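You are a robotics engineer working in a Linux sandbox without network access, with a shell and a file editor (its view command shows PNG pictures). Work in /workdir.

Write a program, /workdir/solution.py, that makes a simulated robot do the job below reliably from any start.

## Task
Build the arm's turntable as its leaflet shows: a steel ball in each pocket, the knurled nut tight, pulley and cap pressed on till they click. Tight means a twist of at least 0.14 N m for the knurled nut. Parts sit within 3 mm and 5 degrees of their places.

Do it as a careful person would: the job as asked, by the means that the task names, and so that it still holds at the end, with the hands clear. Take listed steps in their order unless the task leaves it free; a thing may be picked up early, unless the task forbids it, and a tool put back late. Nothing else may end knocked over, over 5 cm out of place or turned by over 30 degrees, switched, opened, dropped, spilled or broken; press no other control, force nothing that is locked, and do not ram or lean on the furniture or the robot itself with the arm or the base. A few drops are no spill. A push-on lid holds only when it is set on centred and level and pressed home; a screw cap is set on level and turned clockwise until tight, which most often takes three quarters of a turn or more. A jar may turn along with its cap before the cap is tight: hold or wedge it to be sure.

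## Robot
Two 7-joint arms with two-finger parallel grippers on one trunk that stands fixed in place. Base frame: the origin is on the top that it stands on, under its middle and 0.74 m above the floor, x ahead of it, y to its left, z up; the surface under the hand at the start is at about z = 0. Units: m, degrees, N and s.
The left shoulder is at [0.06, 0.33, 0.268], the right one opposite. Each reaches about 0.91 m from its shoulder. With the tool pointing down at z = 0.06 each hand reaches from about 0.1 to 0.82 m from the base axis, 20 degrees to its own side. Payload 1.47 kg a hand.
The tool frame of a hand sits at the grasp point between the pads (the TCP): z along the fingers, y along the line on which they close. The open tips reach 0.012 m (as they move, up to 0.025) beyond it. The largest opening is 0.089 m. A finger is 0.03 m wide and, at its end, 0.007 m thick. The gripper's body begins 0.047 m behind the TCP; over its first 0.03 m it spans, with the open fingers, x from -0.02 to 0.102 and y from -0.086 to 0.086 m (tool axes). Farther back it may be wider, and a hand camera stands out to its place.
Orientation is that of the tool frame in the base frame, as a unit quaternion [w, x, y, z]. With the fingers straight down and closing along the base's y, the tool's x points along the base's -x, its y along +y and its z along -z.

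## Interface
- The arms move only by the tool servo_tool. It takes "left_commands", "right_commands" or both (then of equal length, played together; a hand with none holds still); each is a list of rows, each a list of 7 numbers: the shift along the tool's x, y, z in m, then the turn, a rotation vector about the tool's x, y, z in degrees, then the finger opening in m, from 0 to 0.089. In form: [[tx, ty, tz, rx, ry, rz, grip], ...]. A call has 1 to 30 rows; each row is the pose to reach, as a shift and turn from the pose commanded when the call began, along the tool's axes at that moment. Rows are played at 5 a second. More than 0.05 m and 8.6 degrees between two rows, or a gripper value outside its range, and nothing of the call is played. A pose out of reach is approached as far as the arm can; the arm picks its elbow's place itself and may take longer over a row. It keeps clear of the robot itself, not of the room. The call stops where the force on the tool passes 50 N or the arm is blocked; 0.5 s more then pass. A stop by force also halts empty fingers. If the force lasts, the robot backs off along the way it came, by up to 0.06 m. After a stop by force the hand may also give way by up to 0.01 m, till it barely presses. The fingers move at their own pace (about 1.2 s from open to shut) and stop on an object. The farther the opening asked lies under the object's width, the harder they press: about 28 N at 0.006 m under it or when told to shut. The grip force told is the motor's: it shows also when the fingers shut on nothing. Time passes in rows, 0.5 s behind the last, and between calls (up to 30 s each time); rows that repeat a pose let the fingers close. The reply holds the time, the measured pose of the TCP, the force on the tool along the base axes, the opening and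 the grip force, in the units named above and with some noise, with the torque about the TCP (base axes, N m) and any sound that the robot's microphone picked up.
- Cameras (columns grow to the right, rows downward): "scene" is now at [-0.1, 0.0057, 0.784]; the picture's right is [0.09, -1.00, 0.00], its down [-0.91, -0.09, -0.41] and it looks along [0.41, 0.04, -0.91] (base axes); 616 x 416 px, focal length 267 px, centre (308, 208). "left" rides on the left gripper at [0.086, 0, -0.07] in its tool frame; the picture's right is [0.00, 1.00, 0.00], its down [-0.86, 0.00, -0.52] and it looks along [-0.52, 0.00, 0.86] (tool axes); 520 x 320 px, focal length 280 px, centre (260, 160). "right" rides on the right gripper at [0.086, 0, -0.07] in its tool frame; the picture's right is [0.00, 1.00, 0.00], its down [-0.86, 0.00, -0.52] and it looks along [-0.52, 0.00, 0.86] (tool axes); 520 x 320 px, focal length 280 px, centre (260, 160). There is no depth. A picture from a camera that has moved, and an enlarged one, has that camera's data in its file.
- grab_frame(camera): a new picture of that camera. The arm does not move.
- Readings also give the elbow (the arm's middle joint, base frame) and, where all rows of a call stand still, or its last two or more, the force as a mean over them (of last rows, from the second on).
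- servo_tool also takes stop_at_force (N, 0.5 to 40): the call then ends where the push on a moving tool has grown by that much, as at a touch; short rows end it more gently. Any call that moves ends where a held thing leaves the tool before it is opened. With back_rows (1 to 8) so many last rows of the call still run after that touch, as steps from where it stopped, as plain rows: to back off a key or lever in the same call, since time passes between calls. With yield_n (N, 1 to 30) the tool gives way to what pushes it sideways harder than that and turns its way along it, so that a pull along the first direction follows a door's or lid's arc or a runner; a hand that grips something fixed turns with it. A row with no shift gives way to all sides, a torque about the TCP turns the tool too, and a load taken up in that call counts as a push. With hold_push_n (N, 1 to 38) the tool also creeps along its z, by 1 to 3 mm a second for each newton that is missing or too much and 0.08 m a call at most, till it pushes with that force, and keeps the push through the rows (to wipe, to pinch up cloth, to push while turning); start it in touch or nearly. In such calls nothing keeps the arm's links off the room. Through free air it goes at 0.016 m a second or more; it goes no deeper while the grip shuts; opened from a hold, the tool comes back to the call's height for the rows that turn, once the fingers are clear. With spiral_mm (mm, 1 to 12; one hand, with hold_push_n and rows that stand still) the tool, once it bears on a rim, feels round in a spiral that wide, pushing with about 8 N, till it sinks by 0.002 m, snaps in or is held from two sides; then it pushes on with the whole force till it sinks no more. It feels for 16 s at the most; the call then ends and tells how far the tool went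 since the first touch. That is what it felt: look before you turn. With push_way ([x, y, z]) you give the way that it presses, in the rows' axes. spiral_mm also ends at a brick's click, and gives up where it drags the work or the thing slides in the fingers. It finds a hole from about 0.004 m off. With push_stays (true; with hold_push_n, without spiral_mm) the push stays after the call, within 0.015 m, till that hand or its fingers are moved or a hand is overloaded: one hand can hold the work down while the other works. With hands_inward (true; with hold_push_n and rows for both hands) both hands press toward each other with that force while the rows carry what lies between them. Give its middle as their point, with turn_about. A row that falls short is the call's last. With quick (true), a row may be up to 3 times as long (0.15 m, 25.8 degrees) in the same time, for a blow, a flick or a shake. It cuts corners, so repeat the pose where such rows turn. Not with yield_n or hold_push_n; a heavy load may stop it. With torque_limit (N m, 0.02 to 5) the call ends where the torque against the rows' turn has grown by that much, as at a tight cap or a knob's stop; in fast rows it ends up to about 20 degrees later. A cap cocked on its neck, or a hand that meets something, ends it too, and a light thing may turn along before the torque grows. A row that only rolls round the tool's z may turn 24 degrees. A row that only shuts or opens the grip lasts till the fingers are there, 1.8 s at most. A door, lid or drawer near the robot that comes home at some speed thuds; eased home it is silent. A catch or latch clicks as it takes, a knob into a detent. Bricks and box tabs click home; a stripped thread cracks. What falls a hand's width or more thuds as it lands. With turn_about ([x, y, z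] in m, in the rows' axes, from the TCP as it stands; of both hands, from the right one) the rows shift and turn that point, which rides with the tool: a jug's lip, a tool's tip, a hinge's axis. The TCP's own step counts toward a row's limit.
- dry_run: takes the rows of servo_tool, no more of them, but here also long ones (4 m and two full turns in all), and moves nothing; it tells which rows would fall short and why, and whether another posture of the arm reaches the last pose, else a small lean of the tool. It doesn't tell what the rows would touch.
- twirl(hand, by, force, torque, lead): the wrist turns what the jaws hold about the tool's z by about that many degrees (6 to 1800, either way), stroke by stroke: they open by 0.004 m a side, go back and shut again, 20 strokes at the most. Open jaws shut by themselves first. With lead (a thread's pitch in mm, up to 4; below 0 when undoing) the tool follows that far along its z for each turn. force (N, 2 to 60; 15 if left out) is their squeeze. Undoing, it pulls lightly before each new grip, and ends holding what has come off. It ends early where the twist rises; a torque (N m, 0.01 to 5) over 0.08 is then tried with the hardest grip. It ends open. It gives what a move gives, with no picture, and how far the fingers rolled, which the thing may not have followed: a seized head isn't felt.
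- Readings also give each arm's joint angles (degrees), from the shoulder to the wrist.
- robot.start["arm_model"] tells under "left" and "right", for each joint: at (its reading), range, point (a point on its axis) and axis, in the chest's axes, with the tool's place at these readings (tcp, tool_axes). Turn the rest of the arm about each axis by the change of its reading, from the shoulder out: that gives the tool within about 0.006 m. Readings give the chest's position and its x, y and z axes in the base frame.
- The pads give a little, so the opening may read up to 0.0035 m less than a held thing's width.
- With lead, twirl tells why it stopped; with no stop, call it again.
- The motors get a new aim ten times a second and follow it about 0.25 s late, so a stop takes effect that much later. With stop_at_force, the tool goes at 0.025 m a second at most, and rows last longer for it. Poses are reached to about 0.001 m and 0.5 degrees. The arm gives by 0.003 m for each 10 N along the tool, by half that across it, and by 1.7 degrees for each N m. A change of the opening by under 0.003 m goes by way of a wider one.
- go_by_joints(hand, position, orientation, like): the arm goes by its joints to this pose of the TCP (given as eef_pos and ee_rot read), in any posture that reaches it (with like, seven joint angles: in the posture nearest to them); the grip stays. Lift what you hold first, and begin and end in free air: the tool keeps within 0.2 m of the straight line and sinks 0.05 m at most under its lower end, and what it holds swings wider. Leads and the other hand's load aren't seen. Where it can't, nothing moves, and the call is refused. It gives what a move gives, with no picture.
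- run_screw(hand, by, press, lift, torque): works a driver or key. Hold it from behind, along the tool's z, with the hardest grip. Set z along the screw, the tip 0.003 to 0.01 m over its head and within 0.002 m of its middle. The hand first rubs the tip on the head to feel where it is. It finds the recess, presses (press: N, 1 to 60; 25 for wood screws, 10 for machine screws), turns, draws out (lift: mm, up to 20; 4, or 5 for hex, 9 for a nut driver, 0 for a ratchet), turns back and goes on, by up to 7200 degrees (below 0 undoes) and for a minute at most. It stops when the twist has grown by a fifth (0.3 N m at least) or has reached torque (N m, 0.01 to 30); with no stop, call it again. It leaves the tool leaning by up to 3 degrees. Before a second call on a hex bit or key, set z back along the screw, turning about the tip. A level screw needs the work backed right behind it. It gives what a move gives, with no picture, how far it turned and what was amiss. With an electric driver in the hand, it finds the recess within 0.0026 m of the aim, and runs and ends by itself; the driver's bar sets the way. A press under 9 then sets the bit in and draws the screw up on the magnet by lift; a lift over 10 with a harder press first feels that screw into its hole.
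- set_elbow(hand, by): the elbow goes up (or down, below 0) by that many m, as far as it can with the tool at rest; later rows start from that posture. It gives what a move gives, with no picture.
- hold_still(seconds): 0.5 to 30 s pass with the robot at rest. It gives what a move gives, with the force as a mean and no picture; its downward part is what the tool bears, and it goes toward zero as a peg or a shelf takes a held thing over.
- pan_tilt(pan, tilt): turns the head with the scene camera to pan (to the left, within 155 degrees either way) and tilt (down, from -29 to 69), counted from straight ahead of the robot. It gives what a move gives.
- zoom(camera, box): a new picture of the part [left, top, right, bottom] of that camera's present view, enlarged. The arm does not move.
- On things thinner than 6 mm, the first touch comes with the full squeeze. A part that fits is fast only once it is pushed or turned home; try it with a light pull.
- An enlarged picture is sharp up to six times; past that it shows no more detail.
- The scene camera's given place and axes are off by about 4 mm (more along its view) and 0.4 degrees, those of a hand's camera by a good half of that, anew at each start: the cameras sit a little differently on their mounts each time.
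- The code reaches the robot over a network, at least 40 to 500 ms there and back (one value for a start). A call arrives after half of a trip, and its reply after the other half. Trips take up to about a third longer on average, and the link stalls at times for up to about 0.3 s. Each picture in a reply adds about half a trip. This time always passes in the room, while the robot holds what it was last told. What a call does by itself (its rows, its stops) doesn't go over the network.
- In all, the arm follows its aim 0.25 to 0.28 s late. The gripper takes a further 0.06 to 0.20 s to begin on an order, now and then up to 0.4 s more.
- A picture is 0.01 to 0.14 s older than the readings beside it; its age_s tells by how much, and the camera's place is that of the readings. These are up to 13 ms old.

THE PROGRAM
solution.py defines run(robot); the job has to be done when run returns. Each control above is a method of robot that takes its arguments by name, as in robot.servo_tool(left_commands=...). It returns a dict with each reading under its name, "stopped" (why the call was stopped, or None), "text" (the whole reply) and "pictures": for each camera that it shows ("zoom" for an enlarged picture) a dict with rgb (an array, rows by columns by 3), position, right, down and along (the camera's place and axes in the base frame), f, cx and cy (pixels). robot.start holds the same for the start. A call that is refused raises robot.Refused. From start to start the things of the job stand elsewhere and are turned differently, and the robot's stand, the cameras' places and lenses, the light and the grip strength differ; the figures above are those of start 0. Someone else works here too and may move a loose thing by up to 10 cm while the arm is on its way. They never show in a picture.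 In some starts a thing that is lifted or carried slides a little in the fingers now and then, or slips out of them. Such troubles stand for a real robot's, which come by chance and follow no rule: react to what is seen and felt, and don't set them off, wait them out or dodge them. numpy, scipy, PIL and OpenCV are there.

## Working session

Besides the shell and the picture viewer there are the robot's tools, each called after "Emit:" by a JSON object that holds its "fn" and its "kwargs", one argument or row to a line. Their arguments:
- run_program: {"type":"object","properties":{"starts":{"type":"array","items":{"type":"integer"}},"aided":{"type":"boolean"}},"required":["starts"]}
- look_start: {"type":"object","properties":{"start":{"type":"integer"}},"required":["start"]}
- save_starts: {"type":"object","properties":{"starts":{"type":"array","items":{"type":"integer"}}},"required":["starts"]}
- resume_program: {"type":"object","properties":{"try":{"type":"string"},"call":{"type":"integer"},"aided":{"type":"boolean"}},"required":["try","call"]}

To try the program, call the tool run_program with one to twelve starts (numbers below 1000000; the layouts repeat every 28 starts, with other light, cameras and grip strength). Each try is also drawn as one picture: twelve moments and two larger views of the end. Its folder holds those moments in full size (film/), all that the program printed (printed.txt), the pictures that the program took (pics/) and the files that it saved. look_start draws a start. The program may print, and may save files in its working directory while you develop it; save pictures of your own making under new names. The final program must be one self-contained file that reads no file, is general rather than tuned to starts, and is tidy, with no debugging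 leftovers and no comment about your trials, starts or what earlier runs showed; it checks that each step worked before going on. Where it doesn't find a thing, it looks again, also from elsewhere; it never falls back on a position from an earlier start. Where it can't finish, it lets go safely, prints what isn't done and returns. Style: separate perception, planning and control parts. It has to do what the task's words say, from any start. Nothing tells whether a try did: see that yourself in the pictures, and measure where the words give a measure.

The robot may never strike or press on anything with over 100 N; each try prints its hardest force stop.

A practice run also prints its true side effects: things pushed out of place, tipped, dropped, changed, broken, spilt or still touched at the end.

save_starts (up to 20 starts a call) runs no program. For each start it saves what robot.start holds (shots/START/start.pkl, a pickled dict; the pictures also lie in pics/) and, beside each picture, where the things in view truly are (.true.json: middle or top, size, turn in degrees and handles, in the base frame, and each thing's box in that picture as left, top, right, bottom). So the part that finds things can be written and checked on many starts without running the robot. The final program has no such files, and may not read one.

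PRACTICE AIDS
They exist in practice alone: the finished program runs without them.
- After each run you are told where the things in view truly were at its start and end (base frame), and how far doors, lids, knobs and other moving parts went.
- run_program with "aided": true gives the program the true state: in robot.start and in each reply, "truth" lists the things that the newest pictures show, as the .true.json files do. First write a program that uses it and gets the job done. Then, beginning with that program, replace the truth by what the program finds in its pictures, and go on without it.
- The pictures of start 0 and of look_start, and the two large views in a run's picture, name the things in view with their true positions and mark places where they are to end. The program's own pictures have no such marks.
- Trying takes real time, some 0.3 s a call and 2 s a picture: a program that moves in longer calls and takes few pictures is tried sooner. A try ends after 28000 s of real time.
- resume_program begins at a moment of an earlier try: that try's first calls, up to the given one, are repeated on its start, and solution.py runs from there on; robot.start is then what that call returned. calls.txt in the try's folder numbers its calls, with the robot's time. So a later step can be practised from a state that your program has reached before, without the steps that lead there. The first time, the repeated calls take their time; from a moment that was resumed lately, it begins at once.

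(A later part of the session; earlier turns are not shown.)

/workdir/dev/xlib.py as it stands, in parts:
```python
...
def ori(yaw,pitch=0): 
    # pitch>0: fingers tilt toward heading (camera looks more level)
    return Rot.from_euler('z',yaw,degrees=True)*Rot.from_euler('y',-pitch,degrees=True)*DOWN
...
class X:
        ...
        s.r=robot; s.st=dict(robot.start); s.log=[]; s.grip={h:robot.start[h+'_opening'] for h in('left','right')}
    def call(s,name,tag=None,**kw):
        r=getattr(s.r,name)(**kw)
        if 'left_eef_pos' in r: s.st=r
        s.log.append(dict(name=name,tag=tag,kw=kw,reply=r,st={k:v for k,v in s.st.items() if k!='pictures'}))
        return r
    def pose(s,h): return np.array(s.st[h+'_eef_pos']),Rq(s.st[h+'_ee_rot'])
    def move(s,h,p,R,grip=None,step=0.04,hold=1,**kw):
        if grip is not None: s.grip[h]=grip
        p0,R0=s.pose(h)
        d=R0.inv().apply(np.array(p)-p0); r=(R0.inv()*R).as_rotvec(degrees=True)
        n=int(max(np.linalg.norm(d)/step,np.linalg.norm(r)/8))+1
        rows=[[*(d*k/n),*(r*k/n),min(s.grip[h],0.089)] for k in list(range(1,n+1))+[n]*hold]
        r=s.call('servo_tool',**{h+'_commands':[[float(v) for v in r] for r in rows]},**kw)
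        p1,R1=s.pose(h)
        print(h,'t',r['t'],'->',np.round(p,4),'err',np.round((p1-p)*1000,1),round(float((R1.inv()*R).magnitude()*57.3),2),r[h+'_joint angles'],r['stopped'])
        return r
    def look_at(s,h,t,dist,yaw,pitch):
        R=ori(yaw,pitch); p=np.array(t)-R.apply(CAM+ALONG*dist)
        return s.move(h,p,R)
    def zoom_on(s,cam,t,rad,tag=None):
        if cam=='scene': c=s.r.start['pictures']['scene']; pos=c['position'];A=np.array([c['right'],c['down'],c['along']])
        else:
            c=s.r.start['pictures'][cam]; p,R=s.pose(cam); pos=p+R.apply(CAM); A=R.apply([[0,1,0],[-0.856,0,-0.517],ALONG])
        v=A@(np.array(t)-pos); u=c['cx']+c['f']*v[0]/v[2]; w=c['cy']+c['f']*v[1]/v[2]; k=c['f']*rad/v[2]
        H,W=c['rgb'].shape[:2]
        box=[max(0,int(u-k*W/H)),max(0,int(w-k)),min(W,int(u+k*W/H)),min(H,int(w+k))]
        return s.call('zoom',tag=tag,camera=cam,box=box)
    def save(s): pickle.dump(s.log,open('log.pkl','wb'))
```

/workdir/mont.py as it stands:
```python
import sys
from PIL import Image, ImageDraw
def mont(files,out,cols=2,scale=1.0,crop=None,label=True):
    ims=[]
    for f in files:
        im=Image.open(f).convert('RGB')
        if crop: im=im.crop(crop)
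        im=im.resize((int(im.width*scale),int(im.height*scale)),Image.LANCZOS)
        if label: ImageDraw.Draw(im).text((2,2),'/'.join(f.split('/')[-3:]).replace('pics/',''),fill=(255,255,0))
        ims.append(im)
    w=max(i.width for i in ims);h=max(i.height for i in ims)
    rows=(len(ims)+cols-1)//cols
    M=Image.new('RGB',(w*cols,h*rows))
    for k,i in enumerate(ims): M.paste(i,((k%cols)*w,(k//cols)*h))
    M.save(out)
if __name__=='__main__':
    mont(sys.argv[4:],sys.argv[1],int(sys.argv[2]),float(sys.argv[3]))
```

View /workdir/m.png

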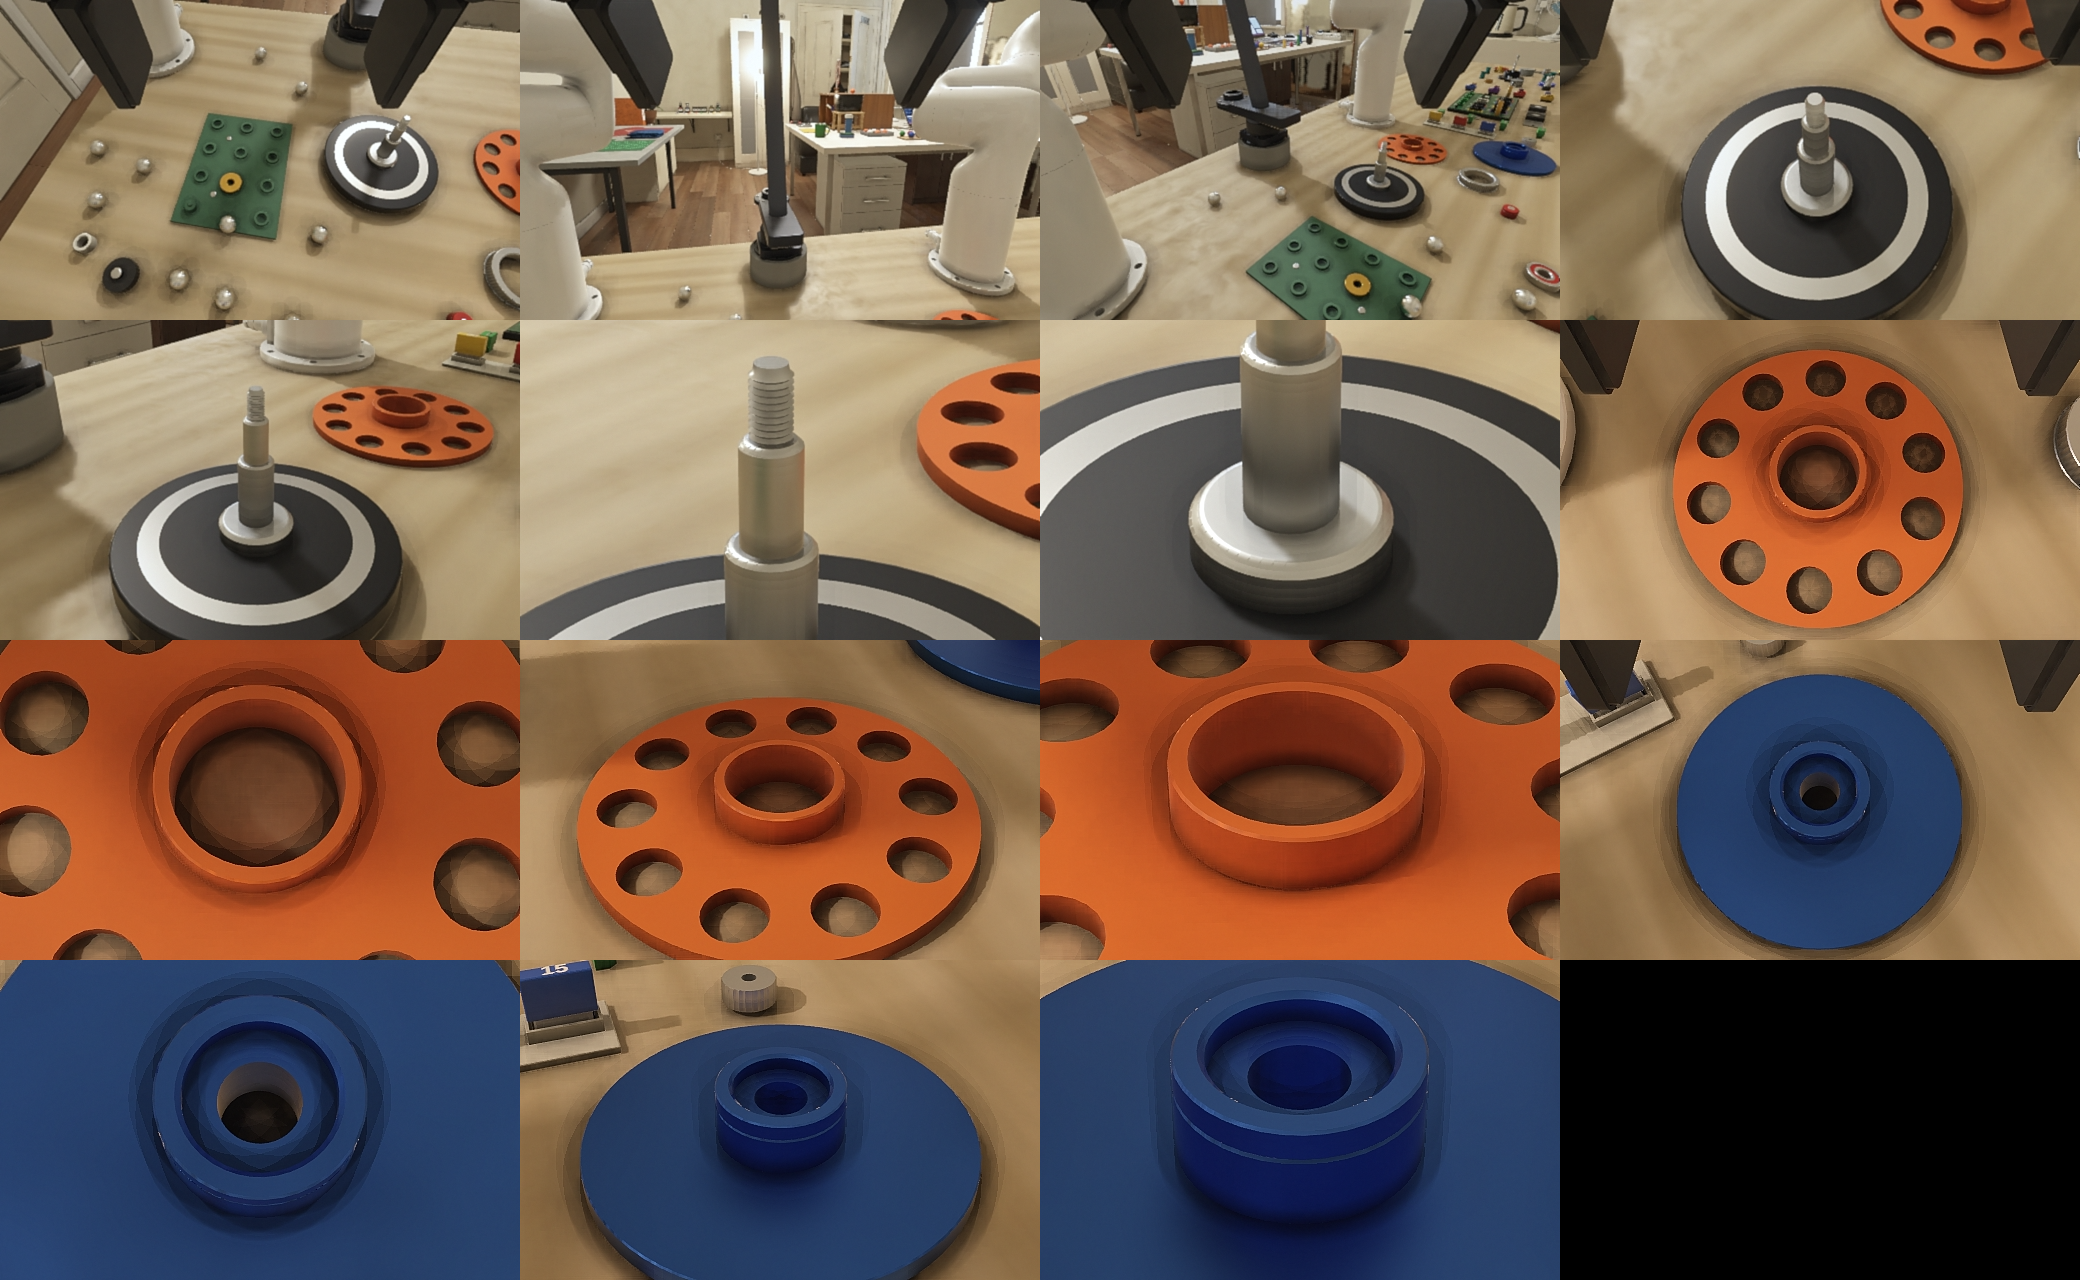

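```bash
cd /workdir; cat > dev/a1.py <<'E'
import pickle,numpy as np
from scipy.spatial.transform import Rotation as Rot
np.set_printoptions(precision=2,suppress=True,linewidth=160)
def Rq(q): return Rot.from_quat([q[1],q[2],q[3],q[0]])
L=pickle.load(open('runs/004_start0/log.pkl','rb'))
s0=pickle.load(open('shots/0/start.pkl','rb'))
def fk(m,q):
    R=Rot.identity();t=np.zeros(3)
    for p,a,q0,qi in zip(m['point'],m['axis'],m['at'],q):
        a=np.array(a)/np.linalg.norm(a);r=Rot.from_rotvec(a*np.radians(qi-q0)); t=t+R.apply(np.array(p)-r.apply(p)); R=R*r
    return R.apply(m['tcp'])+t+s0['chest position'], R*Rot.from_matrix(np.array(m['tool_axes']).T)
for h in('right','left'):
  p=np.array(s0[h+'_eef_pos']);R=Rq(s0[h+'_ee_rot'])
  for l in L:
    if l['name']=='servo_tool' and h+'_commands' in l['kw']:
        r=l['kw'][h+'_commands'][-1]
        p=p+R.apply(r[:3]);R=R*Rot.from_rotvec(r[3:6],degrees=True)
        m=l['reply'];pf,Rf=fk(s0['arm_model'][h],m[h+'_joint angles'])
        print(h,(m[h+'_eef_pos']-p)*1000,(Rq(m[h+'_ee_rot'])*R.inv()).as_rotvec(degrees=True),'fk',(pf-m[h+'_eef_pos'])*1000,(Rq(m[h+'_ee_rot'])*Rf.inv()).as_rotvec(degrees=True),m[h+'_elbow'])
    elif l['name']!='servo_tool' and l['kw'].get('camera')==h:
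        c=list(l['reply']['pictures'].values())[0]; m=l['st']; Rm=Rq(m[h+'_ee_rot'])
        print('     cam',Rm.inv().apply(c['position']-m[h+'_eef_pos'])*1000, R.inv().apply(c['position']-p)*1000,list(l['reply'].keys()) if 0 else '')
print(l['reply']['text'])
E
python3 dev/a1.py | head -70; cat runs/004_start0/calls.txt | head -5 | cut -c1-200
```

```text
right [ 1.83 -0.59 -0.94] [-0.04  0.   -0.1 ] fk [0.09 0.47 0.35] [-0.05  0.01  0.02] [0.1272, -0.3208, 0.5577]
     cam [ 85.78  -0.52 -68.72] [ 83.67  -0.29 -68.48] 
right [0.65 0.48 0.09] [-0.19  0.02 -0.19] fk [-0.03 -0.94  0.11] [-0.04 -0.    0.01] [0.146, -0.305, 0.5523]
     cam [ 85.75  -1.19 -68.96] [ 85.41  -0.03 -69.14] 
right [-1.44  0.87 -0.47] [-0.07 -0.   -0.09] fk [0.21 0.17 0.66] [-0.02  0.09  0.02] [0.0716, -0.3387, 0.5636]
     cam [ 85.45  -0.76 -69.02] [ 86.87  -0.22 -67.97] 
right [-0.68  0.48 -0.24] [0.08 0.08 0.12] fk [ 0.35 -0.71 -0.  ] [0.08 0.06 0.22] [0.1608, -0.2732, 0.5408]
     cam [ 85.77  -0.39 -68.78] [ 86.32  -0.37 -68.44] 
right [0.58 0.05 0.46] [0.06 0.08 0.13] fk [-0.21 -0.14 -0.07] [ 0.   -0.04  0.03] [0.1942, -0.2159, 0.5088]
     cam [ 85.58  -0.88 -68.36] [ 85.12  -0.82 -69.12] 
right [-1.54  1.16 -1.3 ] [ 0.02 -0.03  0.13] fk [-0.03 -0.09  0.18] [ 0.02 -0.1  -0.  ] [0.1906, -0.1797, 0.4925]
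     cam [ 85.56  -0.82 -69.12] [ 86.87  -0.45 -67.24] 
right [0.64 1.34 0.86] [-0.01 -0.14  0.14] fk [-0.22  0.16  0.67] [-0.07 -0.05 -0.03] [0.1768, -0.1606, 0.4828]
     cam [ 85.23  -0.81 -69.14] [ 85.56   0.47 -69.79] 
right [0.99 0.8  0.71] [-0.11 -0.11  0.08] fk [-0.58  0.11 -0.34] [ 0.04 -0.   -0.15] [0.0717, -0.1291, 0.4845]
     cam [ 86.48  -0.88 -69.27] [ 85.94   0.18 -69.5 ] 
right [-0.12  0.51  1.37] [-0.21 -0.08  0.02] fk [-0.06  0.23  0.43] [-0.06 -0.03 -0.01] [0.0814, -0.162, 0.5131]
     cam [ 86.99  -0.43 -69.62] [ 86.94  -0.02 -70.76] 
right [-1.08 -2.06 -0.25] [ 0.18 -0.06 -0.06] fk [-0.3  0.8  0.5] [-0.02  0.03 -0.07] [0.094, -0.2291, 0.5442]
     cam [ 87.1   -0.22 -69.42] [ 87.07  -2.52 -69.22] 
right [-1.71 -0.83  0.18] [ 0.25 -0.18  0.05] fk [0.48 0.1  0.54] [-0.06  0.02  0.09] [0.0892, -0.3487, 0.563]
     cam [ 86.85  -0.59 -69.35] [ 87.79  -2.39 -69.9 ] 
right [-2.1  -0.99 -0.58] [-0.06 -0.09 -0.06] fk [0.01 0.   0.16] [-0.03  0.06  0.06] [0.0758, -0.4267, 0.547]
     cam [ 86.04  -0.29 -69.3 ] [ 87.62  -2.08 -69.15] 
right [ 0.11 -1.39  0.65] [ 0.13 -0.02 -0.29] fk [-0.02  0.27 -0.08] [ 0.02  0.06 -0.09] [0.0616, -0.4603, 0.5368]
     cam [ 87.04  -0.64 -69.17] [ 86.    -1.29 -69.5 ] 
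right [-0.57 -2.01 -0.95] [ 0.02 -0.08  0.14] fk [-0.2  -0.15 -0.07] [0.01 0.03 0.02] [0.0025, -0.513, 0.4967]
     cam [ 86.52  -0.49 -69.46] [ 86.53  -2.81 -68.3 ] 
right [-0.3  -0.33  1.1 ] [ 0.27  0.   -0.02] fk [ 0.06 -0.07  0.77] [ 0.07  0.   -0.02] [0.0327, -0.4821, 0.5228]
right [ 0.34 -0.42 -1.44] [-0.08  0.09 -0.04] fk [ 0.12 -0.23  0.1 ] [ 0.09 -0.02 -0.06] [0.0472, -0.3906, 0.5583]
     cam [ 85.07   0.08 -69.11] [ 85.46   0.52 -67.52] 
right [0.67 1.41 0.56] [ 0.11 -0.24  0.31] fk [0.13 0.07 0.53] [-0.05  0.04  0.03] [0.1292, -0.2779, 0.5539]
     cam [ 86.25   0.27 -68.79] [ 85.89  -1.87 -69.79] 
right [-0.28 -1.17 -1.21] [ 0.21 -0.07  0.07] fk [0.03 0.62 0.38] [-0.02 -0.01 -0.02] [-0.0347, -0.4314, 0.5286]
     cam [ 85.56   0.21 -68.86] [ 86.94   1.1  -67.99] 
right [-1.14 -0.47  0.48] [ 0.31 -0.11  0.27] fk [-0.06 -0.1   0.14] [ 0.02  0.02 -0.02] [-0.0638, -0.4225, 0.5219]
right [-0.64  1.08 -1.03] [ 0.11 -0.02 -0.04] fk [ 0.41 -0.04  0.03] [ 0.04 -0.02  0.08] [0.0341, -0.3362, 0.5658]
     cam [ 85.74   0.74 -69.15] [ 84.57   0.7  -68.02] 
right [0.2 1.2 0.5] [ 0.07 -0.25  0.22] fk [-0.2  -0.1  -0.22] [0.09 0.01 0.05] [0.0591, -0.3405, 0.5669]
     cam [ 86.19   0.97 -69.46] [ 85.12  -0.35 -69.58] 
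     cam [ 86.07   0.91 -69.49] [ 85.    -0.41 -69.62] 
     cam [ 86.19   0.97 -69.46] [ 85.12  -0.35 -69.58] 
right [-0.89 -0.5  -1.34] [ 0.03  0.23 -0.07] fk [ 0.17  0.17 -0.01] [ 0.06 -0.06  0.07] [-0.1043, -0.4353, 0.4968]
left [ 1.   3.2 -0.4] [ 0.   -0.11  0.11] fk [-0.28  0.01  0.29] [ 0.05 -0.09  0.03] [-0.0569, 0.5641, 0.4078]
left [-0.91  0.38 -0.87] [0.13 0.08 0.05] fk [0.51 0.02 0.53] [ 0.04  0.13 -0.05] [-0.1027, 0.5218, 0.4238]
     cam [ 85.45  -0.22 -69.64] [ 85.43   0.51 -68.66] 
     cam [ 85.42  -0.3  -69.75] [ 85.4    0.42 -68.77] 
left [ 0.16  0.24 -0.37] [-0.    0.04  0.01] fk [0.02 0.19 0.09] [-0.04 -0.02  0.05] [0.0041, 0.3991, 0.554]
     cam [ 85.5   -0.62 -69.88] [ 85.38  -0.72 -69.45] 
     cam [ 85.46  -0.62 -69.97] [ 85.34  -0.72 -69.54] 
left [-0.5   0.07 -2.18] [ 0.09 -0.05  0.02] fk [0.6  0.39 0.12] [-0.04 -0.02 -0.04] [0.0289, 0.4356, 0.5443]
     cam [ 85.4   -0.87 -69.71] [ 85.15  -0.43 -67.4 ] 
     cam [ 85.45  -0.79 -69.7 ] [ 85.2   -0.34 -67.39] 
left [-0.6  -0.95 -0.  ] [-0.03 -0.06 -0.17] fk [-0.13  0.1   0.01] [-0.1  -0.03 -0.  ] [0.0255, 0.3794, 0.5597]
     cam [ 85.42  -0.45 -69.94] [ 86.41   0.13 -70.42] 
     cam [ 85.45  -0.36 -69.96] [ 86.44   0.23 -70.43] 
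5.25 times; it has an f, cx and cy of its own
1 2.5 s servo_tool
2 5.2 s servo_tool
3 5.6 s zoom
4 7.3 s servo_tool
5 7.7 s zoom
```

```bash
cd /workdir; cat > dev/a2.py <<'E'
import pickle,numpy as np,sys
from scipy.spatial.transform import Rotation as Rot
np.set_printoptions(precision=2,suppress=True,linewidth=160)
def Rq(q): return Rot.from_quat([q[1],q[2],q[3],q[0]])
L=pickle.load(open(sys.argv[1]+'/log.pkl','rb'))
for h in('right','left'):
  A=[];b=[];rr=[]
  for l in L:
    if l['name']!='servo_tool' and l['kw'].get('camera')==h:
        c=list(l['reply']['pictures'].values())[0]; m=l['st']; Rm=Rq(m[h+'_ee_rot'])
        C=np.array([c['right'],c['down'],c['along']]).T
        A.append(np.hstack([Rm.as_matrix(),np.eye(3)]));b.append((c['position']-m[h+'_eef_pos'])*1000)
        rr.append((Rm.inv()*Rot.from_matrix(C)))
  if not A: continue
  x=np.linalg.lstsq(np.vstack(A),np.hstack(b),rcond=None)[0]
  print(h,x); 
  M=Rot.concatenate(rr).mean(); print(np.round(M.as_matrix(),4).tolist())
  for a,bb,r in zip(A,b,rr): print(bb-a@x,(r*M.inv()).as_rotvec(degrees=True))
E
python3 dev/a2.py runs/004_start0 | head -28; python3 - <<'E'
import pickle,numpy as np
for s in range(14):
    d=pickle.load(open(f'/workdir/shots/{s}/start.pkl','rb'))
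    print(s,*[(np.round((d['pictures'][h]['position']-d[h+'_eef_pos'])*1000,1),d[h+'_ee_rot'],d[h+'_joint angles']) for h in ('left','right')])
E
```

```text
right [ 85.6   -0.05 -70.5   -0.73  -0.31  -1.46]
[[0.0005, -0.8561, -0.5168], [1.0, 0.0003, 0.0005], [-0.0003, -0.5168, 0.8561]]
[-0.17  0.13 -0.16] [ 0.04  0.02 -0.  ]
[-0.3  -0.54  0.06] [-0.1   0.02 -0.04]
[ 0.14 -0.23  0.01] [0.02 0.04 0.  ]
[-0.1   0.24 -0.1 ] [-0.01 -0.09  0.1 ]
[-0.23 -0.23 -0.57] [-0.02 -0.01  0.03]
[ 0.06 -0.27  0.14] [0.01 0.12 0.04]
[ 0.36 -0.37  0.04] [-0.01  0.12  0.04]
[ 0.07 -0.28 -0.03] [-0.04  0.01 -0.03]
[-0.23  0.42  0.07] [-0.    0.04 -0.02]
[-0.14  0.62 -0.16] [ 0.04 -0.05 -0.08]
[-0.1   0.16 -0.12] [ 0.11 -0.06 -0.08]
[0.7  0.04 0.18] [0.05 0.01 0.09]
[-0.21  0.18 -0.37] [-0.06 -0.13 -0.05]
[0.17 0.11 0.12] [ 0.02 -0.04  0.02]
[0.23 0.09 0.07] [ 0.01 -0.08 -0.11]
[-0.06  0.13 -0.23] [ 0.02 -0.06  0.  ]
[-0.01  0.8   0.06] [-0.11  0.03 -0.04]
[ 0.21 -0.31  0.11] [ 0.   -0.04 -0.02]
[-0.12 -0.26  0.26] [0.01 0.04 0.05]
[-0.12 -0.16  0.36] [0.02 0.04 0.04]
[-0.12 -0.26  0.26] [0.02 0.05 0.05]
left [ 85.59  24.01 -63.65  22.14 -10.8    5.78]
[[0.0006, -0.8562, -0.5167], [1.0, 0.0001, 0.001], [-0.0008, -0.5167, 0.8562]]
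[-0.3   0.15 -0.09] [ 0.14 -0.05  0.04]
[-0.2   0.15  0.01] [ 0.17 -0.06  0.06]
[ 0.12 -0.03 -0.06] [-0.04  0.06  0.01]
0 (array([-85.6,  -0.1,  70.1]), [0.0, 0.0, 1.0, 0.0], [84.6, -34.5, -49.1, 120.4, -25.5, 84.4, -136.3]) (array([-86.1,  -0.4,  69.2]), [0.0, 0.0, 1.0, 0.0], [45.4, -14.1, -6.9, 117.1, -1.7, 76.8, -140.9])
1 (array([-86.1,  -0.3,  69.9]), [0.0, 0.0, 1.0, 0.0], [60.4, -19.5, -20.9, 114.8, -6.9, 83.5, -138.6]) (array([-86.9,   0.4,  68.3]), [0.0, 0.0, 1.0, 0.0], [79.3, -32.9, -50.4, 131.2, -26.0, 73.0, -138.0])
2 (array([-85.6,   0.3,  69.7]), [0.0, 0.0, 1.0, 0.0], [60.5, -20.3, -21.1, 114.4, -7.2, 84.7, -138.7]) (array([-85.1,  -0.3,  68.9]), [0.0, 0.0, 1.0, 0.0], [57.4, -24.4, -19.7, 116.0, -8.0, 87.2, -140.2])
3 (array([-86. ,  -0.3,  69.9]), [0.0, 0.0, 1.0, 0.0], [38.9, -16.1, -14.7, 125.0, -4.3, 70.7, -153.8]) (array([-85.1,   0.3,  69.1]), [0.001, 0.0, 1.0, 0.0], [78.5, -36.4, -47.2, 127.3, -26.3, 80.4, -137.8])
4 (array([-85.9,   0.1,  69.8]), [0.0, 0.0, 1.0, 0.0], [46.5, -12.5, -7.1, 114.8, -1.6, 77.5, -140.1]) (array([-84.8,   0.1,  68.9]), [0.0, 0.0, 1.0, 0.0], [59.6, -40.4, -23.6, 127.7, -15.0, 90.3, -138.9])
5 (array([-85.4,  -0.5,  70.1]), [0.0, 0.0, 1.0, 0.0], [40.0, -8.5, -12.4, 123.1, -2.0, 65.3, -151.4]) (array([-86.2,   0.5,  69.2]), [0.0, 0.0, 1.0, 0.0], [81.8, -26.9, -50.3, 124.9, -21.2, 74.2, -139.3])
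6 (array([-85.8,   0.4,  70. ]), [0.0, 0.0, 1.0, 0.0], [39.3, -16.8, -14.8, 121.0, -4.4, 75.3, -153.8]) (array([-84.7,  -0.4,  68.9]), [0.0, 0.0, 1.0, 0.0], [51.9, -20.0, -14.9, 123.8, -5.2, 75.6, -140.9])
7 (array([-85.8,  -0.4,  69.9]), [0.0, 0.0, 1.0, 0.0], [40.5, -10.1, -12.7, 117.4, -2.3, 72.5, -151.3]) (array([-86. ,   0.9,  68.8]), [0.0, 0.0, 1.0, 0.0], [78.3, -34.8, -44.8, 121.0, -23.9, 85.6, -139.0])
8 (array([-85.9,  -0.1,  70. ]), [0.0, 0.0, 1.0, 0.0], [37.7, -18.8, -15.8, 131.1, -5.5, 67.1, -155.2]) (array([-85.2,   0.3,  68.8]), [0.001, 0.0, 1.0, 0.0], [81.8, -30.1, -48.1, 120.4, -22.2, 81.4, -138.6])
9 (array([-86.2,   0.2,  69.9]), [0.0, 0.0, 1.0, 0.0], [37.3, -22.7, -15.7, 123.3, -6.1, 78.7, -156.0]) (array([-85.1,   0.6,  68.7]), [0.001, 0.0, 1.0, 0.0], [81.7, -30.4, -48.1, 120.9, -22.5, 81.1, -138.5])
10 (array([-86.2,  -0.1,  69.4]), [0.0, 0.0, 1.0, 0.0], [45.4, 6.7, 5.6, 96.3, -0.7, 77.1, -128.9]) (array([-86. ,   0.2,  68.9]), [0.0, 0.0, 1.0, 0.0], [-87.7, -15.2, -1.0, 121.6, -0.3, 73.5, 91.4])
11 (array([-85.6,   0.4,  70. ]), [0.0, 0.0, 1.0, 0.0], [35.8, -4.9, 18.2, 97.6, 1.5, 87.0, -126.2]) (array([-85.1,  -0.5,  69.1]), [0.0, 0.0, 1.0, 0.0], [-87.7, -15.2, -0.9, 115.2, -0.3, 80.0, 91.4])
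12 (array([-85.4,  -0.6,  70. ]), [0.0, 0.0, 1.0, 0.0], [60.4, -20.3, -20.9, 112.7, -7.1, 86.4, -138.9]) (array([-86.4,   0.4,  69.1]), [0.0, 0.0, 1.0, 0.0], [73.0, -43.2, -41.2, 125.4, -26.8, 89.8, -139.4])
13 (array([-85.8,   0.4,  69.8]), [0.0, 0.0, 1.0, 0.0], [67.4, -38.8, -39.2, 127.4, -23.4, 84.9, -142.9]) (array([-85.5,  -0.5,  69.2]), [0.0, 0.0, 1.0, 0.0], [82.9, -22.2, -51.4, 123.5, -18.1, 71.7, -140.4])
```

```bash
cd /workdir; python3 - <<'E'
s=open('dev/xlib.py').read()
s=s.replace("""    def call(s,name""","""        s.cmd={h:s.pose(h) for h in('left','right')}
    def call(s,name""")
s=s.replace("        p0,R0=s.pose(h)\n","        p0,R0=s.cmd[h]\n")
s=s.replace("        p1,R1=s.pose(h)\n","        p1,R1=s.pose(h)\n        s.cmd[h]=(p1,R1) if r['stopped'] else (np.array(p,float),R)\n")
s=s.replace("r[h+'_joint angles'],r['stopped'])","r[h+'_ft_force'],r[h+'_opening'],r['stopped'])")
open('dev/xlib.py','w').write(s)
E
cat > dev/e2.py <<'E'
def run(robot):
    x=X(robot)
    try:
        x.move('left',[0.3,0.45,0.35],ori(0))
        h='right'
        b=(0.225,0.032,0.02)
        x.move(h,[0.3,-0.05,0.22],ori(-20))
        for yaw,pitch,d in ((-20,-10,.25),(-60,0,.25),(-110,-25,.24),(-160,0,.26),(-210,15,.24),(-250,35,.27),(-280,0,.3),(-250,-20,.25)):
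            x.look_at(h,b,d,yaw,pitch); x.zoom_on(h,b,0.075,'base')
        x.move(h,[0.25,-0.1,0.2],ori(-150))
        x.move(h,[0.22,-0.2,0.15],ori(-60))
        p=np.array([0.21,-0.2,0.06]);R=ori(-60)
        x.move(h,p,R)
        for k in range(3):
            x.move(h,p,R); x.call('zoom',camera=h,box=[130,100,390,260])
        for k in range(4):
            x.move(h,x.cmd[h][0]+p-x.pose(h)[0],R); print('   resid',(x.pose(h)[0]-p)*1000)
        for d in ([.0005,0,0],[.001,0,0],[.002,0,0],[.002,.002,0],[0,0,0],[0,0,-0.01],[0,0,-0.02],[0,0,0]):
            x.move(h,p+d,R)
        for g in (0.089,0.07,0.055,0.04,0.03,0.019,0.008):
            x.move(h,[0.21,-0.2,0.033],R,grip=g,hold=5)
            x.move(h,[0.21,-0.2,0.005],R,step=0.002,stop_at_force=3,hold=0)
            print('TOUCH',g,x.st[h+'_opening'],x.st[h+'_eef_pos'],x.st[h+'_ft_force'])
            if g in(0.089,0.019): print(x.st['text'])
            x.call('grab_frame',tag='touch',camera=h)
    finally: x.save()
E
cat dev/xlib.py dev/e2.py > solution.py
```

```text
(no output)
```

Emit:
{"fn": "run_program", "kwargs": {
  "starts": [0]
}}

```text
start 0: the program ran to its end; ended at 89 s after 60 calls; force stops 2, the hardest at 69 N; side effects: none; picture: runs/005_start0/film.png
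truly, at the start (base frame, m): turntable base middle [0.225, 0.032, 0.046], turned 8.0 degrees; ball cage middle [0.209, 0.224, 0.009], turned 92.0 degrees; steel ball middle [0.268, -0.332, 0.01], turned 126.0 degrees; steel ball middle [0.114, -0.077, 0.01], turned 4.0 degrees; steel ball middle [0.425, -0.056, 0.01], turned -133.0 degrees; steel ball middle [0.341, -0.138, 0.014], turned -142.0 degrees; steel ball middle [0.413, -0.125, 0.01], turned -86.0 degrees; steel ball middle [0.337, -0.299, 0.01], turned 12.0 degrees; steel ball middle [0.334, -0.037, 0.01], turned -146.0 degrees; steel ball middle [0.404, -0.175, 0.01], turned -92.0 degrees; steel ball middle [0.045, -0.152, 0.01], turned -25.0 degrees; platter middle [0.378, 0.309, 0.014], turned 180.0 degrees; sealed bearing middle [0.439, -0.005, 0.005], turned -61.0 degrees; nylon spacer middle [0.387, -0.289, 0.007], turned 64.0 degrees; brass washer middle [0.289, -0.147, 0.01], turned -109.0 degrees; toothed pulley middle [0.344, 0.167, 0.007], turned -101.0 degrees
truly, at the end (base frame, m): turntable base middle [0.225, 0.032, 0.046], turned 8.0 degrees; ball cage middle [0.209, 0.224, 0.009], turned 92.0 degrees; steel ball middle [0.114, -0.077, 0.01], turned 4.0 degrees; steel ball middle [0.425, -0.056, 0.01], turned -133.0 degrees; steel ball middle [0.413, -0.125, 0.01], turned -86.0 degrees; steel ball middle [0.045, -0.152, 0.01], turned -25.0 degrees; platter middle [0.378, 0.309, 0.014], turned 180.0 degrees; sealed bearing middle [0.439, -0.005, 0.005], turned -61.0 degrees; brass washer middle [0.289, -0.147, 0.01], turned -109.0 degrees; toothed pulley middle [0.344, 0.167, 0.007], turned -101.0 degrees; knurled nut middle [0.411, -0.235, 0.011], turned -46.0 degrees; encoder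 cap middle [0.397, 0.101, 0.007], turned -117.0 degrees; blue fuse middle [0.316, 0.405, 0.019], turned -90.0 degrees; red fuse middle [0.258, 0.405, 0.019], turned -90.0 degrees; terminal block middle [0.27, 0.47, 0.011], turned -90.0 degrees; terminal block middle [0.342, 0.47, 0.011], turned -90.0 degrees
0.1 -0.8 27.2] 0.52 [-1.3, -0.5, 1.0] 0.0401 stopped in row 2 (right hand): the force on the tool changed by as much as was asked; the commanded pose now lies on the row's line, as far along as the tool got
TOUCH 0.04 0.0401 [0.2101, -0.2008, 0.0322] [-1.3, -0.5, 1.0]
right t 77.9 -> [ 0.21  -0.2    0.033] err [-0.3  0.1  0.1] 0.19 [-0.5, 0.5, -0.1] 0.0298 None
right t 79.7 -> [ 0.21  -0.2    0.005] err [-0.3  0.4 23.9] 0.15 [-0.7, -0.5, 1.1] 0.0298 stopped in row 4 (right hand): the force on the tool changed by as much as was asked; the commanded pose now lies on the row's line, as far along as the tool got
TOUCH 0.03 0.0298 [0.2097, -0.1996, 0.0289] [-0.7, -0.5, 1.1]
right t 82.4 -> [ 0.21  -0.2    0.033] err [-0.3 -1.1  0.2] 0.55 [0.6, -1.2, -0.7] 0.0189 None
right t 84.1 -> [ 0.21  -0.2    0.005] err [-0.1 -0.7 24.2] 0.48 [0.5, -0.5, 0.8] 0.0191 stopped in row 4 (right hand): the force on the tool changed by as much as was asked; the commanded pose now lies on the row's line, as far along as the tool got
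TOUCH 0.019 0.0191 [0.2099, -0.2007, 0.0292] [0.5, -0.5, 0.8]
t: 84.1
left_eef_pos: [0.3008, 0.4531, 0.3494]
left_ee_rot: [0.0, 0.0, 1.0, 0.0]
left_ft_force: [0.5, -0.4, 1.2]
left_ft_torque: [-0.02, 0.0, -0.02]
left_opening: 0.0887
left_gripper_force: 0.1
left_joint angles: [56.7, -69.4, -37.8, 127.0, -38.3, 112.2, -155.2]
left_elbow: [-0.056, 0.5652, 0.4116]
right_eef_pos: [0.2099, -0.2007, 0.0292]
right_ee_rot: [-0.001, 0.497, 0.868, 0.002]
right_ft_force: [0.5, -0.5, 0.8]
right_ft_torque: [-0.04, 0.0, 0.01]
right_opening: 0.0191
right_gripper_force: 0.4
right_joint angles: [78.6, -42.9, -62.2, 179.1, -61.2, 43.1, -43.1]
right_elbow: [0.0712, -0.5179, 0.4993]
right joints allow a turn about the tool's z of: [230.0, -140.0]
chest position: [0.0001, -0.0, 0.2682]
chest axes: [[1.0, 0.0, 0.0], [0.0, 1.0, 0.0], [0.0, 0.0, 1.0]]
head pan, tilt: [5.4, 65.8]
stops so far: 2, the hardest at 69 N
stopped in row 4 (right hand): the force on the tool changed by as much as was asked; the commanded pose now lies on the row's line, as far along as the tool got
right t 86.8 -> [ 0.21  -0.2    0.033] err [-1.7 -1.  -2.5] 0.57 [-2.3, -3.2, -0.5] 0.0166 None
right t 88.2 -> [ 0.21  -0.2    0.005] err [-1.7 -0.9 25.6] 0.78 [-2.3, -7.6, 3.8] 0.0166 stopped in row 2 (right hand): the force on the tool changed by as much as was asked; the commanded pose now lies on the row's line, as far along as the tool got
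TOUCH 0.008 0.0166 [0.2083, -0.2009, 0.0306] [-2.3, -7.6, 3.8]
```

```bash
cd /workdir; grep -E '^(right t|   resid|TOUCH)' runs/005_start0/printed.txt | cut -c1-170 | sed -n 10,48p;  python3 mont.py m.png 4 0.8 $(ls runs/005_start0/pics/*right.png | tail -7)
```

```text
right t 31.8 -> [ 0.25 -0.1   0.2 ] err [-0.2  0.  -0.1] 0.09 [-0.3, 0.2, 0.1] 0.089 None
right t 35.4 -> [ 0.22 -0.2   0.15] err [0.4 0.9 0.1] 0.15 [-0.4, 0.0, 0.3] 0.089 None
right t 37.4 -> [ 0.21 -0.2   0.06] err [-1.2 -0.1 -0.4] 0.15 [0.6, -0.4, 0.4] 0.089 None
right t 38.8 -> [ 0.21 -0.2   0.06] err [-1.   0.  -0.2] 0.28 [-1.0, -0.1, 0.5] 0.089 None
right t 40.6 -> [ 0.21 -0.2   0.06] err [-1.   0.  -0.2] 0.28 [0.2, 0.0, -0.6] 0.089 None
right t 42.5 -> [ 0.21 -0.2   0.06] err [-1.   0.  -0.2] 0.28 [0.3, 0.6, 0.4] 0.089 None
right t 44.4 -> [ 0.211  -0.2     0.0602] err [ 0.2  0.2 -0.4] 0.28 [0.0, -0.2, 0.4] 0.089 None
   resid [ 1.2  0.2 -0.2]
right t 45.7 -> [ 0.2098 -0.2002  0.0604] err [0.1 0.2 0.2] 0.28 [-1.4, -0.8, 0.3] 0.089 None
   resid [-0.1  0.   0.6]
right t 47.0 -> [ 0.2099 -0.2002  0.0598] err [0.1 0.3 0.8] 0.28 [-0.1, -0.3, 0.1] 0.089 None
   resid [0.  0.1 0.6]
right t 48.3 -> [ 0.2099 -0.2003  0.0592] err [-0.7 -0.6 -0.1] 0.28 [0.6, -0.5, 0.2] 0.089 None
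   resid [-0.8 -0.9 -0.9]
right t 49.6 -> [ 0.2105 -0.2     0.06  ] err [-0.1 -0.5  0.2] 0.28 [0.1, -0.3, 0.6] 0.089 None
right t 50.9 -> [ 0.211 -0.2    0.06 ] err [ 0.4 -0.5  0.1] 0.28 [-0.8, -0.4, 0.0] 0.089 None
right t 52.2 -> [ 0.212 -0.2    0.06 ] err [ 0.5 -0.4  0.1] 0.28 [0.0, -0.7, -0.2] 0.089 None
right t 53.6 -> [ 0.212 -0.198  0.06 ] err [ 0.1 -0.2  0. ] 0.15 [-0.4, 0.0, 0.0] 0.089 None
right t 54.9 -> [ 0.21 -0.2   0.06] err [-0.3 -0.3 -0.2] 0.28 [0.1, 0.9, -0.6] 0.089 None
right t 56.2 -> [ 0.21 -0.2   0.05] err [ 0.1 -0.9 -0.3] 0.3 [-0.4, 0.9, -0.8] 0.089 None
right t 57.6 -> [ 0.21 -0.2   0.04] err [-0.7 -0.7 -0.6] 0.28 [0.9, 0.5, -0.8] 0.089 None
right t 58.9 -> [ 0.21 -0.2   0.06] err [ 0.7  0.4 -0.4] 0.28 [-0.4, -0.9, 0.3] 0.089 None
right t 61.0 -> [ 0.21  -0.2    0.033] err [-0.6  0.3  0.6] 0.15 [0.0, 1.2, 0.1] 0.089 None
right t 64.0 -> [ 0.21  -0.2    0.005] err [-0.2  0.2 11.4] 0.36 [-0.5, 0.8, 0.1] 0.089 stopped in row 11 (right hand): the force on the tool changed by as much as was as
TOUCH 0.089 0.089 [0.2098, -0.1998, 0.0164] [-0.5, 0.8, 0.1]
right t 66.0 -> [ 0.21  -0.2    0.033] err [  3.    1.5 -13.4] 0.41 [4.0, 1.1, -2.9] 0.0797 stopped in row 2 (right hand): the force on the tool passed its limit at 50 N 
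right t 67.3 -> [ 0.21  -0.2    0.005] err [ 5.9  3.7 16.4] 0.87 [5.7, 3.4, 2.7] 0.0723 stopped in row 2 (right hand): the force on the tool changed by as much as was ask
TOUCH 0.07 0.0723 [0.2159, -0.1963, 0.0214] [5.7, 3.4, 2.7]
right t 69.6 -> [ 0.21  -0.2    0.033] err [12.6  5.9 -5.3] 1.62 [4.5, 0.7, 12.7] 0.0569 stopped in row 2 (right hand): the force on the tool passed its limit at 69 N (th
right t 71.1 -> [ 0.21  -0.2    0.005] err [13.4  6.5 23.2] 2.37 [0.0, -0.2, 3.4] 0.0552 stopped in row 3 (right hand): the force on the tool changed by as much as was as
TOUCH 0.055 0.0552 [0.2234, -0.1935, 0.0282] [0.0, -0.2, 3.4]
right t 73.9 -> [ 0.21  -0.2    0.033] err [ 0.1 -1.1 -0.7] 0.52 [-0.4, 0.2, 0.0] 0.0401 None
right t 75.2 -> [ 0.21  -0.2    0.005] err [ 0.1 -0.8 27.2] 0.52 [-1.3, -0.5, 1.0] 0.0401 stopped in row 2 (right hand): the force on the tool changed by as much as was a
TOUCH 0.04 0.0401 [0.2101, -0.2008, 0.0322] [-1.3, -0.5, 1.0]
right t 77.9 -> [ 0.21  -0.2    0.033] err [-0.3  0.1  0.1] 0.19 [-0.5, 0.5, -0.1] 0.0298 None
right t 79.7 -> [ 0.21  -0.2    0.005] err [-0.3  0.4 23.9] 0.15 [-0.7, -0.5, 1.1] 0.0298 stopped in row 4 (right hand): the force on the tool changed by as much as was a
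TOUCH 0.03 0.0298 [0.2097, -0.1996, 0.0289] [-0.7, -0.5, 1.1]
right t 82.4 -> [ 0.21  -0.2    0.033] err [-0.3 -1.1  0.2] 0.55 [0.6, -1.2, -0.7] 0.0189 None
right t 84.1 -> [ 0.21  -0.2    0.005] err [-0.1 -0.7 24.2] 0.48 [0.5, -0.5, 0.8] 0.0191 stopped in row 4 (right hand): the force on the tool changed by as much as was as
```

View /workdir/m.png

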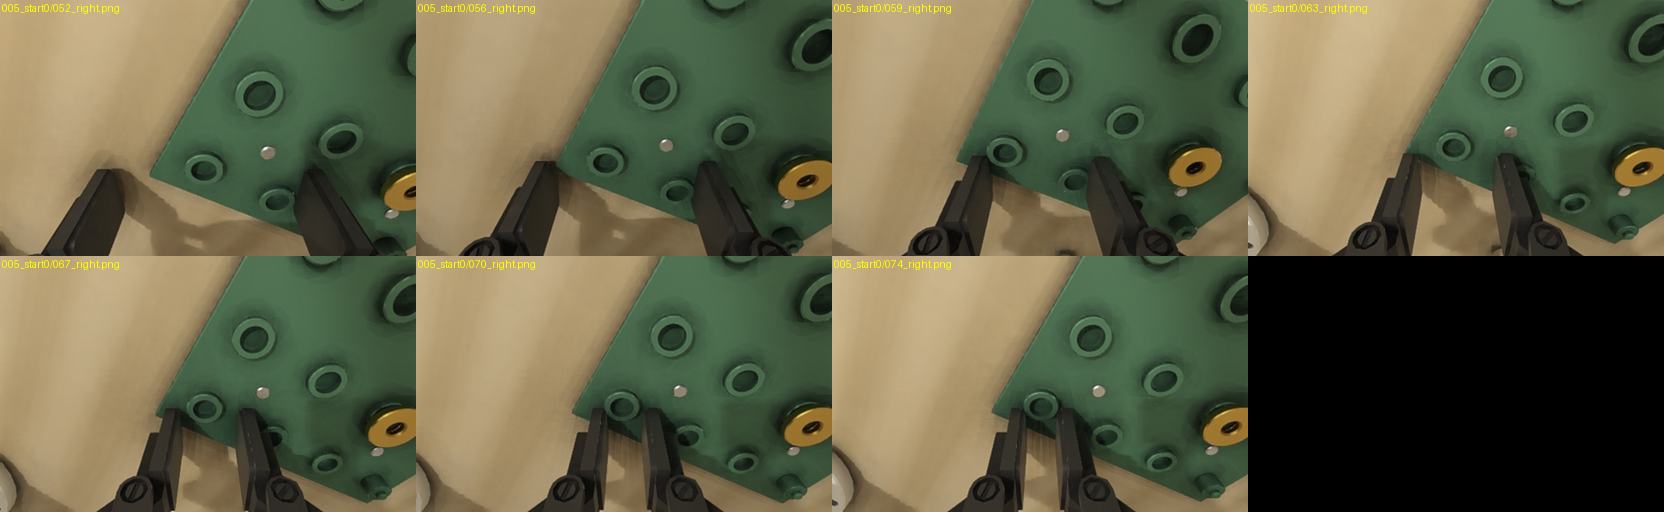

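```bash
cd /workdir; cat > dev/fit0.py <<'E'
import pickle,numpy as np,cv2
from scipy.spatial.transform import Rotation as Rot
from scipy.optimize import least_squares
from scipy import ndimage as ni
np.set_printoptions(precision=2,suppress=True,linewidth=160)
def Rq(q): return Rot.from_quat([q[1],q[2],q[3],q[0]])
MOUNT=np.array([[0,-0.8561,-0.5168],[1,0,0],[0,-0.5168,0.8561]])
class V:
    def __init__(s,l,src='cam'):
        c=list(l['reply']['pictures'].values())[0]; s.rgb=c['rgb']; s.f=c['f'];s.cx=c['cx'];s.cy=c['cy'];s.tag=l['tag'];s.h=l['kw']['camera']
        s.p=np.array(c['position']);s.R=Rot.from_matrix(np.array([c['right'],c['down'],c['along']]).T).as_matrix()
        if src=='tcp':
            m=l['st'];s.p=np.array(m[s.h+'_eef_pos'])+s.R@MOUNT.T@[0.086,0,-0.07]
        s.g=cv2.GaussianBlur(s.rgb.astype(np.float32),(0,0),0.7)
    def proj(s,P,cal):
        R=s.R@Rot.from_rotvec(cal[3:6]).as_matrix(); p=s.p+s.R@cal[:3]
        v=(P-p)@R; f=s.f*(1+(cal[6] if len(cal)>6 else 0))
        return np.stack([s.cx+f*v[...,0]/v[...,2],s.cy+f*v[...,1]/v[...,2]],-1)-0.5
def circ(c,r,z,a): return np.stack([c[0]+r*np.cos(a),c[1]+r*np.sin(a),z+0*a],-1)
def edges(v,c,r,z,cal,w,pol,n=90,chan=None):
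    a=np.linspace(0,2*np.pi,n,endpoint=False)
    u=v.proj(circ(c,r,z,a),cal);t=v.proj(circ(c,r,z,a+1e-3),cal)-u;nn=np.stack([t[:,1],-t[:,0]],1);nn/=np.linalg.norm(nn,axis=1)[:,None]
    nn*=np.sign(((v.proj(circ(c,r*1.01,z,a),cal)-u)*nn).sum(1))[:,None]
    s=np.arange(-w,w+.01,.5);P=u[:,None]+nn[:,None]*s[:,None]
    g=v.g@(np.ones(3)/3 if chan is None else np.array(chan))
    I=ni.map_coordinates(g,[P[...,1],P[...,0]],order=1,cval=np.nan);D=(I[:,2:]-I[:,:-2])*pol
    ok=np.isfinite(D).all(1);D=np.nan_to_num(D);k=D[:,1:-1].argmax(1)+1;i=np.arange(n)
    off=(D[i,k-1]-D[i,k+1])/(2*(D[i,k-1]-2*D[i,k]+D[i,k+1])-1e-9)
    ok&=(D[i,k]>max(3,0.4*np.median(D[i,k])))&(abs(off)<1)
    return a[ok],(u+nn*(s[k+1]+off*.5)[:,None])[ok],nn[ok]
if __name__=='__main__':
  L=pickle.load(open('runs/005_start0/log.pkl','rb'))
  for src in('cam','tcp'):
   for nf in (6,7):
    vs=[V(l,src) for l in L if l['tag']=='base']
    x=np.array([.225,.032,.046,.0565,.016]+[0]*nf)
    for w in(14,8,4,2,2):
        E=[(v,j,*edges(v,x[:2],x[2+j],x[4],x[5:],w,(1,-1)[j])) for v in vs for j in(0,1)]
        def res(x,flat=True):
            r=[((v.proj(circ(x[:2],x[2+j],x[4],a),x[5:])-u)*n).sum(1) for v,j,a,u,n in E]
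            return np.concatenate(r) if flat else r
        x=least_squares(res,x,loss='soft_l1',f_scale=0.5,x_scale=1e-3).x
    print(src,x*1000,[round(float(np.median(abs(r))),2) for r in res(x,False)])
    if src=='cam' and nf==6: np.save('dev/cal0.npy',x)
E
python3 dev/fit0.py; python3 dev/a2.py runs/005_start0
```

```text
cam [223.95  31.43  46.82  57.23  14.84   0.67  -0.55   1.76  -1.89  -6.78   3.5 ] [0.14, 0.16, 0.25, 0.22, 0.11, 0.12, 0.19, 0.26, 0.13, 0.18, 0.08, 0.12, 0.19, 0.15, 0.17, 0.11]
cam [223.95  31.43  46.87  57.28  14.84   0.68  -0.56   1.76  -1.92  -6.82   3.51  -1.07] [0.14, 0.15, 0.25, 0.22, 0.1, 0.12, 0.19, 0.25, 0.13, 0.19, 0.08, 0.12, 0.19, 0.14, 0.18, 0.1]
tcp [224.47  31.82  46.5   56.83  15.8   -0.07   0.51   3.76   0.48  -4.1    3.15] [0.49, 0.42, 0.36, 0.42, 0.61, 0.58, 0.27, 0.3, 0.45, 0.35, 0.2, 0.22, 0.07, 0.08, 0.1, 0.09]
tcp [224.47  31.81  48.26  58.96  15.82   0.25   0.17   3.94  -0.62  -5.53   3.49 -37.33] [0.52, 0.39, 0.39, 0.53, 0.53, 0.54, 0.29, 0.28, 0.45, 0.25, 0.15, 0.25, 0.07, 0.19, 0.11, 0.12]
right [ 85.59  -0.15 -69.94  -0.54  -0.33  -0.89]
[[0.001, -0.8561, -0.5168], [1.0, 0.001, 0.0004], [0.0002, -0.5168, 0.8561]]
[ 0.3  -0.56  0.22] [-0.14  0.06 -0.  ]
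[ 0.43  0.34 -0.16] [ 0.09 -0.04  0.03]
[-0.19  0.07 -0.09] [ 0.03 -0.02 -0.  ]
[-0.3  -0.24 -0.06] [ 0.02  0.07 -0.04]
[-0.32 -0.07  0.02] [-0.04 -0.11  0.01]
[ 0.36  0.16 -0.09] [-0.23  0.   -0.04]
[-0.11 -0.28 -0.17] [-0.1  -0.14 -0.02]
[ 0.08 -0.09 -0.45] [-0.04 -0.1   0.06]
[-0.15 -0.18 -0.01] [ 0.01  0.01 -0.07]
[-0.15 -0.18 -0.01] [ 0.01  0.01 -0.07]
[-0.15 -0.18 -0.01] [ 0.01  0.01 -0.07]
[ 0.04 -0.13 -0.05] [ 0.1  0.1 -0.1]
[0.14 0.24 0.13] [0.1  0.04 0.07]
[-0.02  0.25  0.13] [ 0.11 -0.01  0.02]
[-0.09  0.36  0.29] [-0.02  0.08  0.06]
[ 0.16  0.24 -0.01] [ 0.07 -0.05  0.06]
[0.01 0.11 0.22] [-0.02  0.04  0.04]
[-0.06  0.13  0.1 ] [0.03 0.08 0.06]
```

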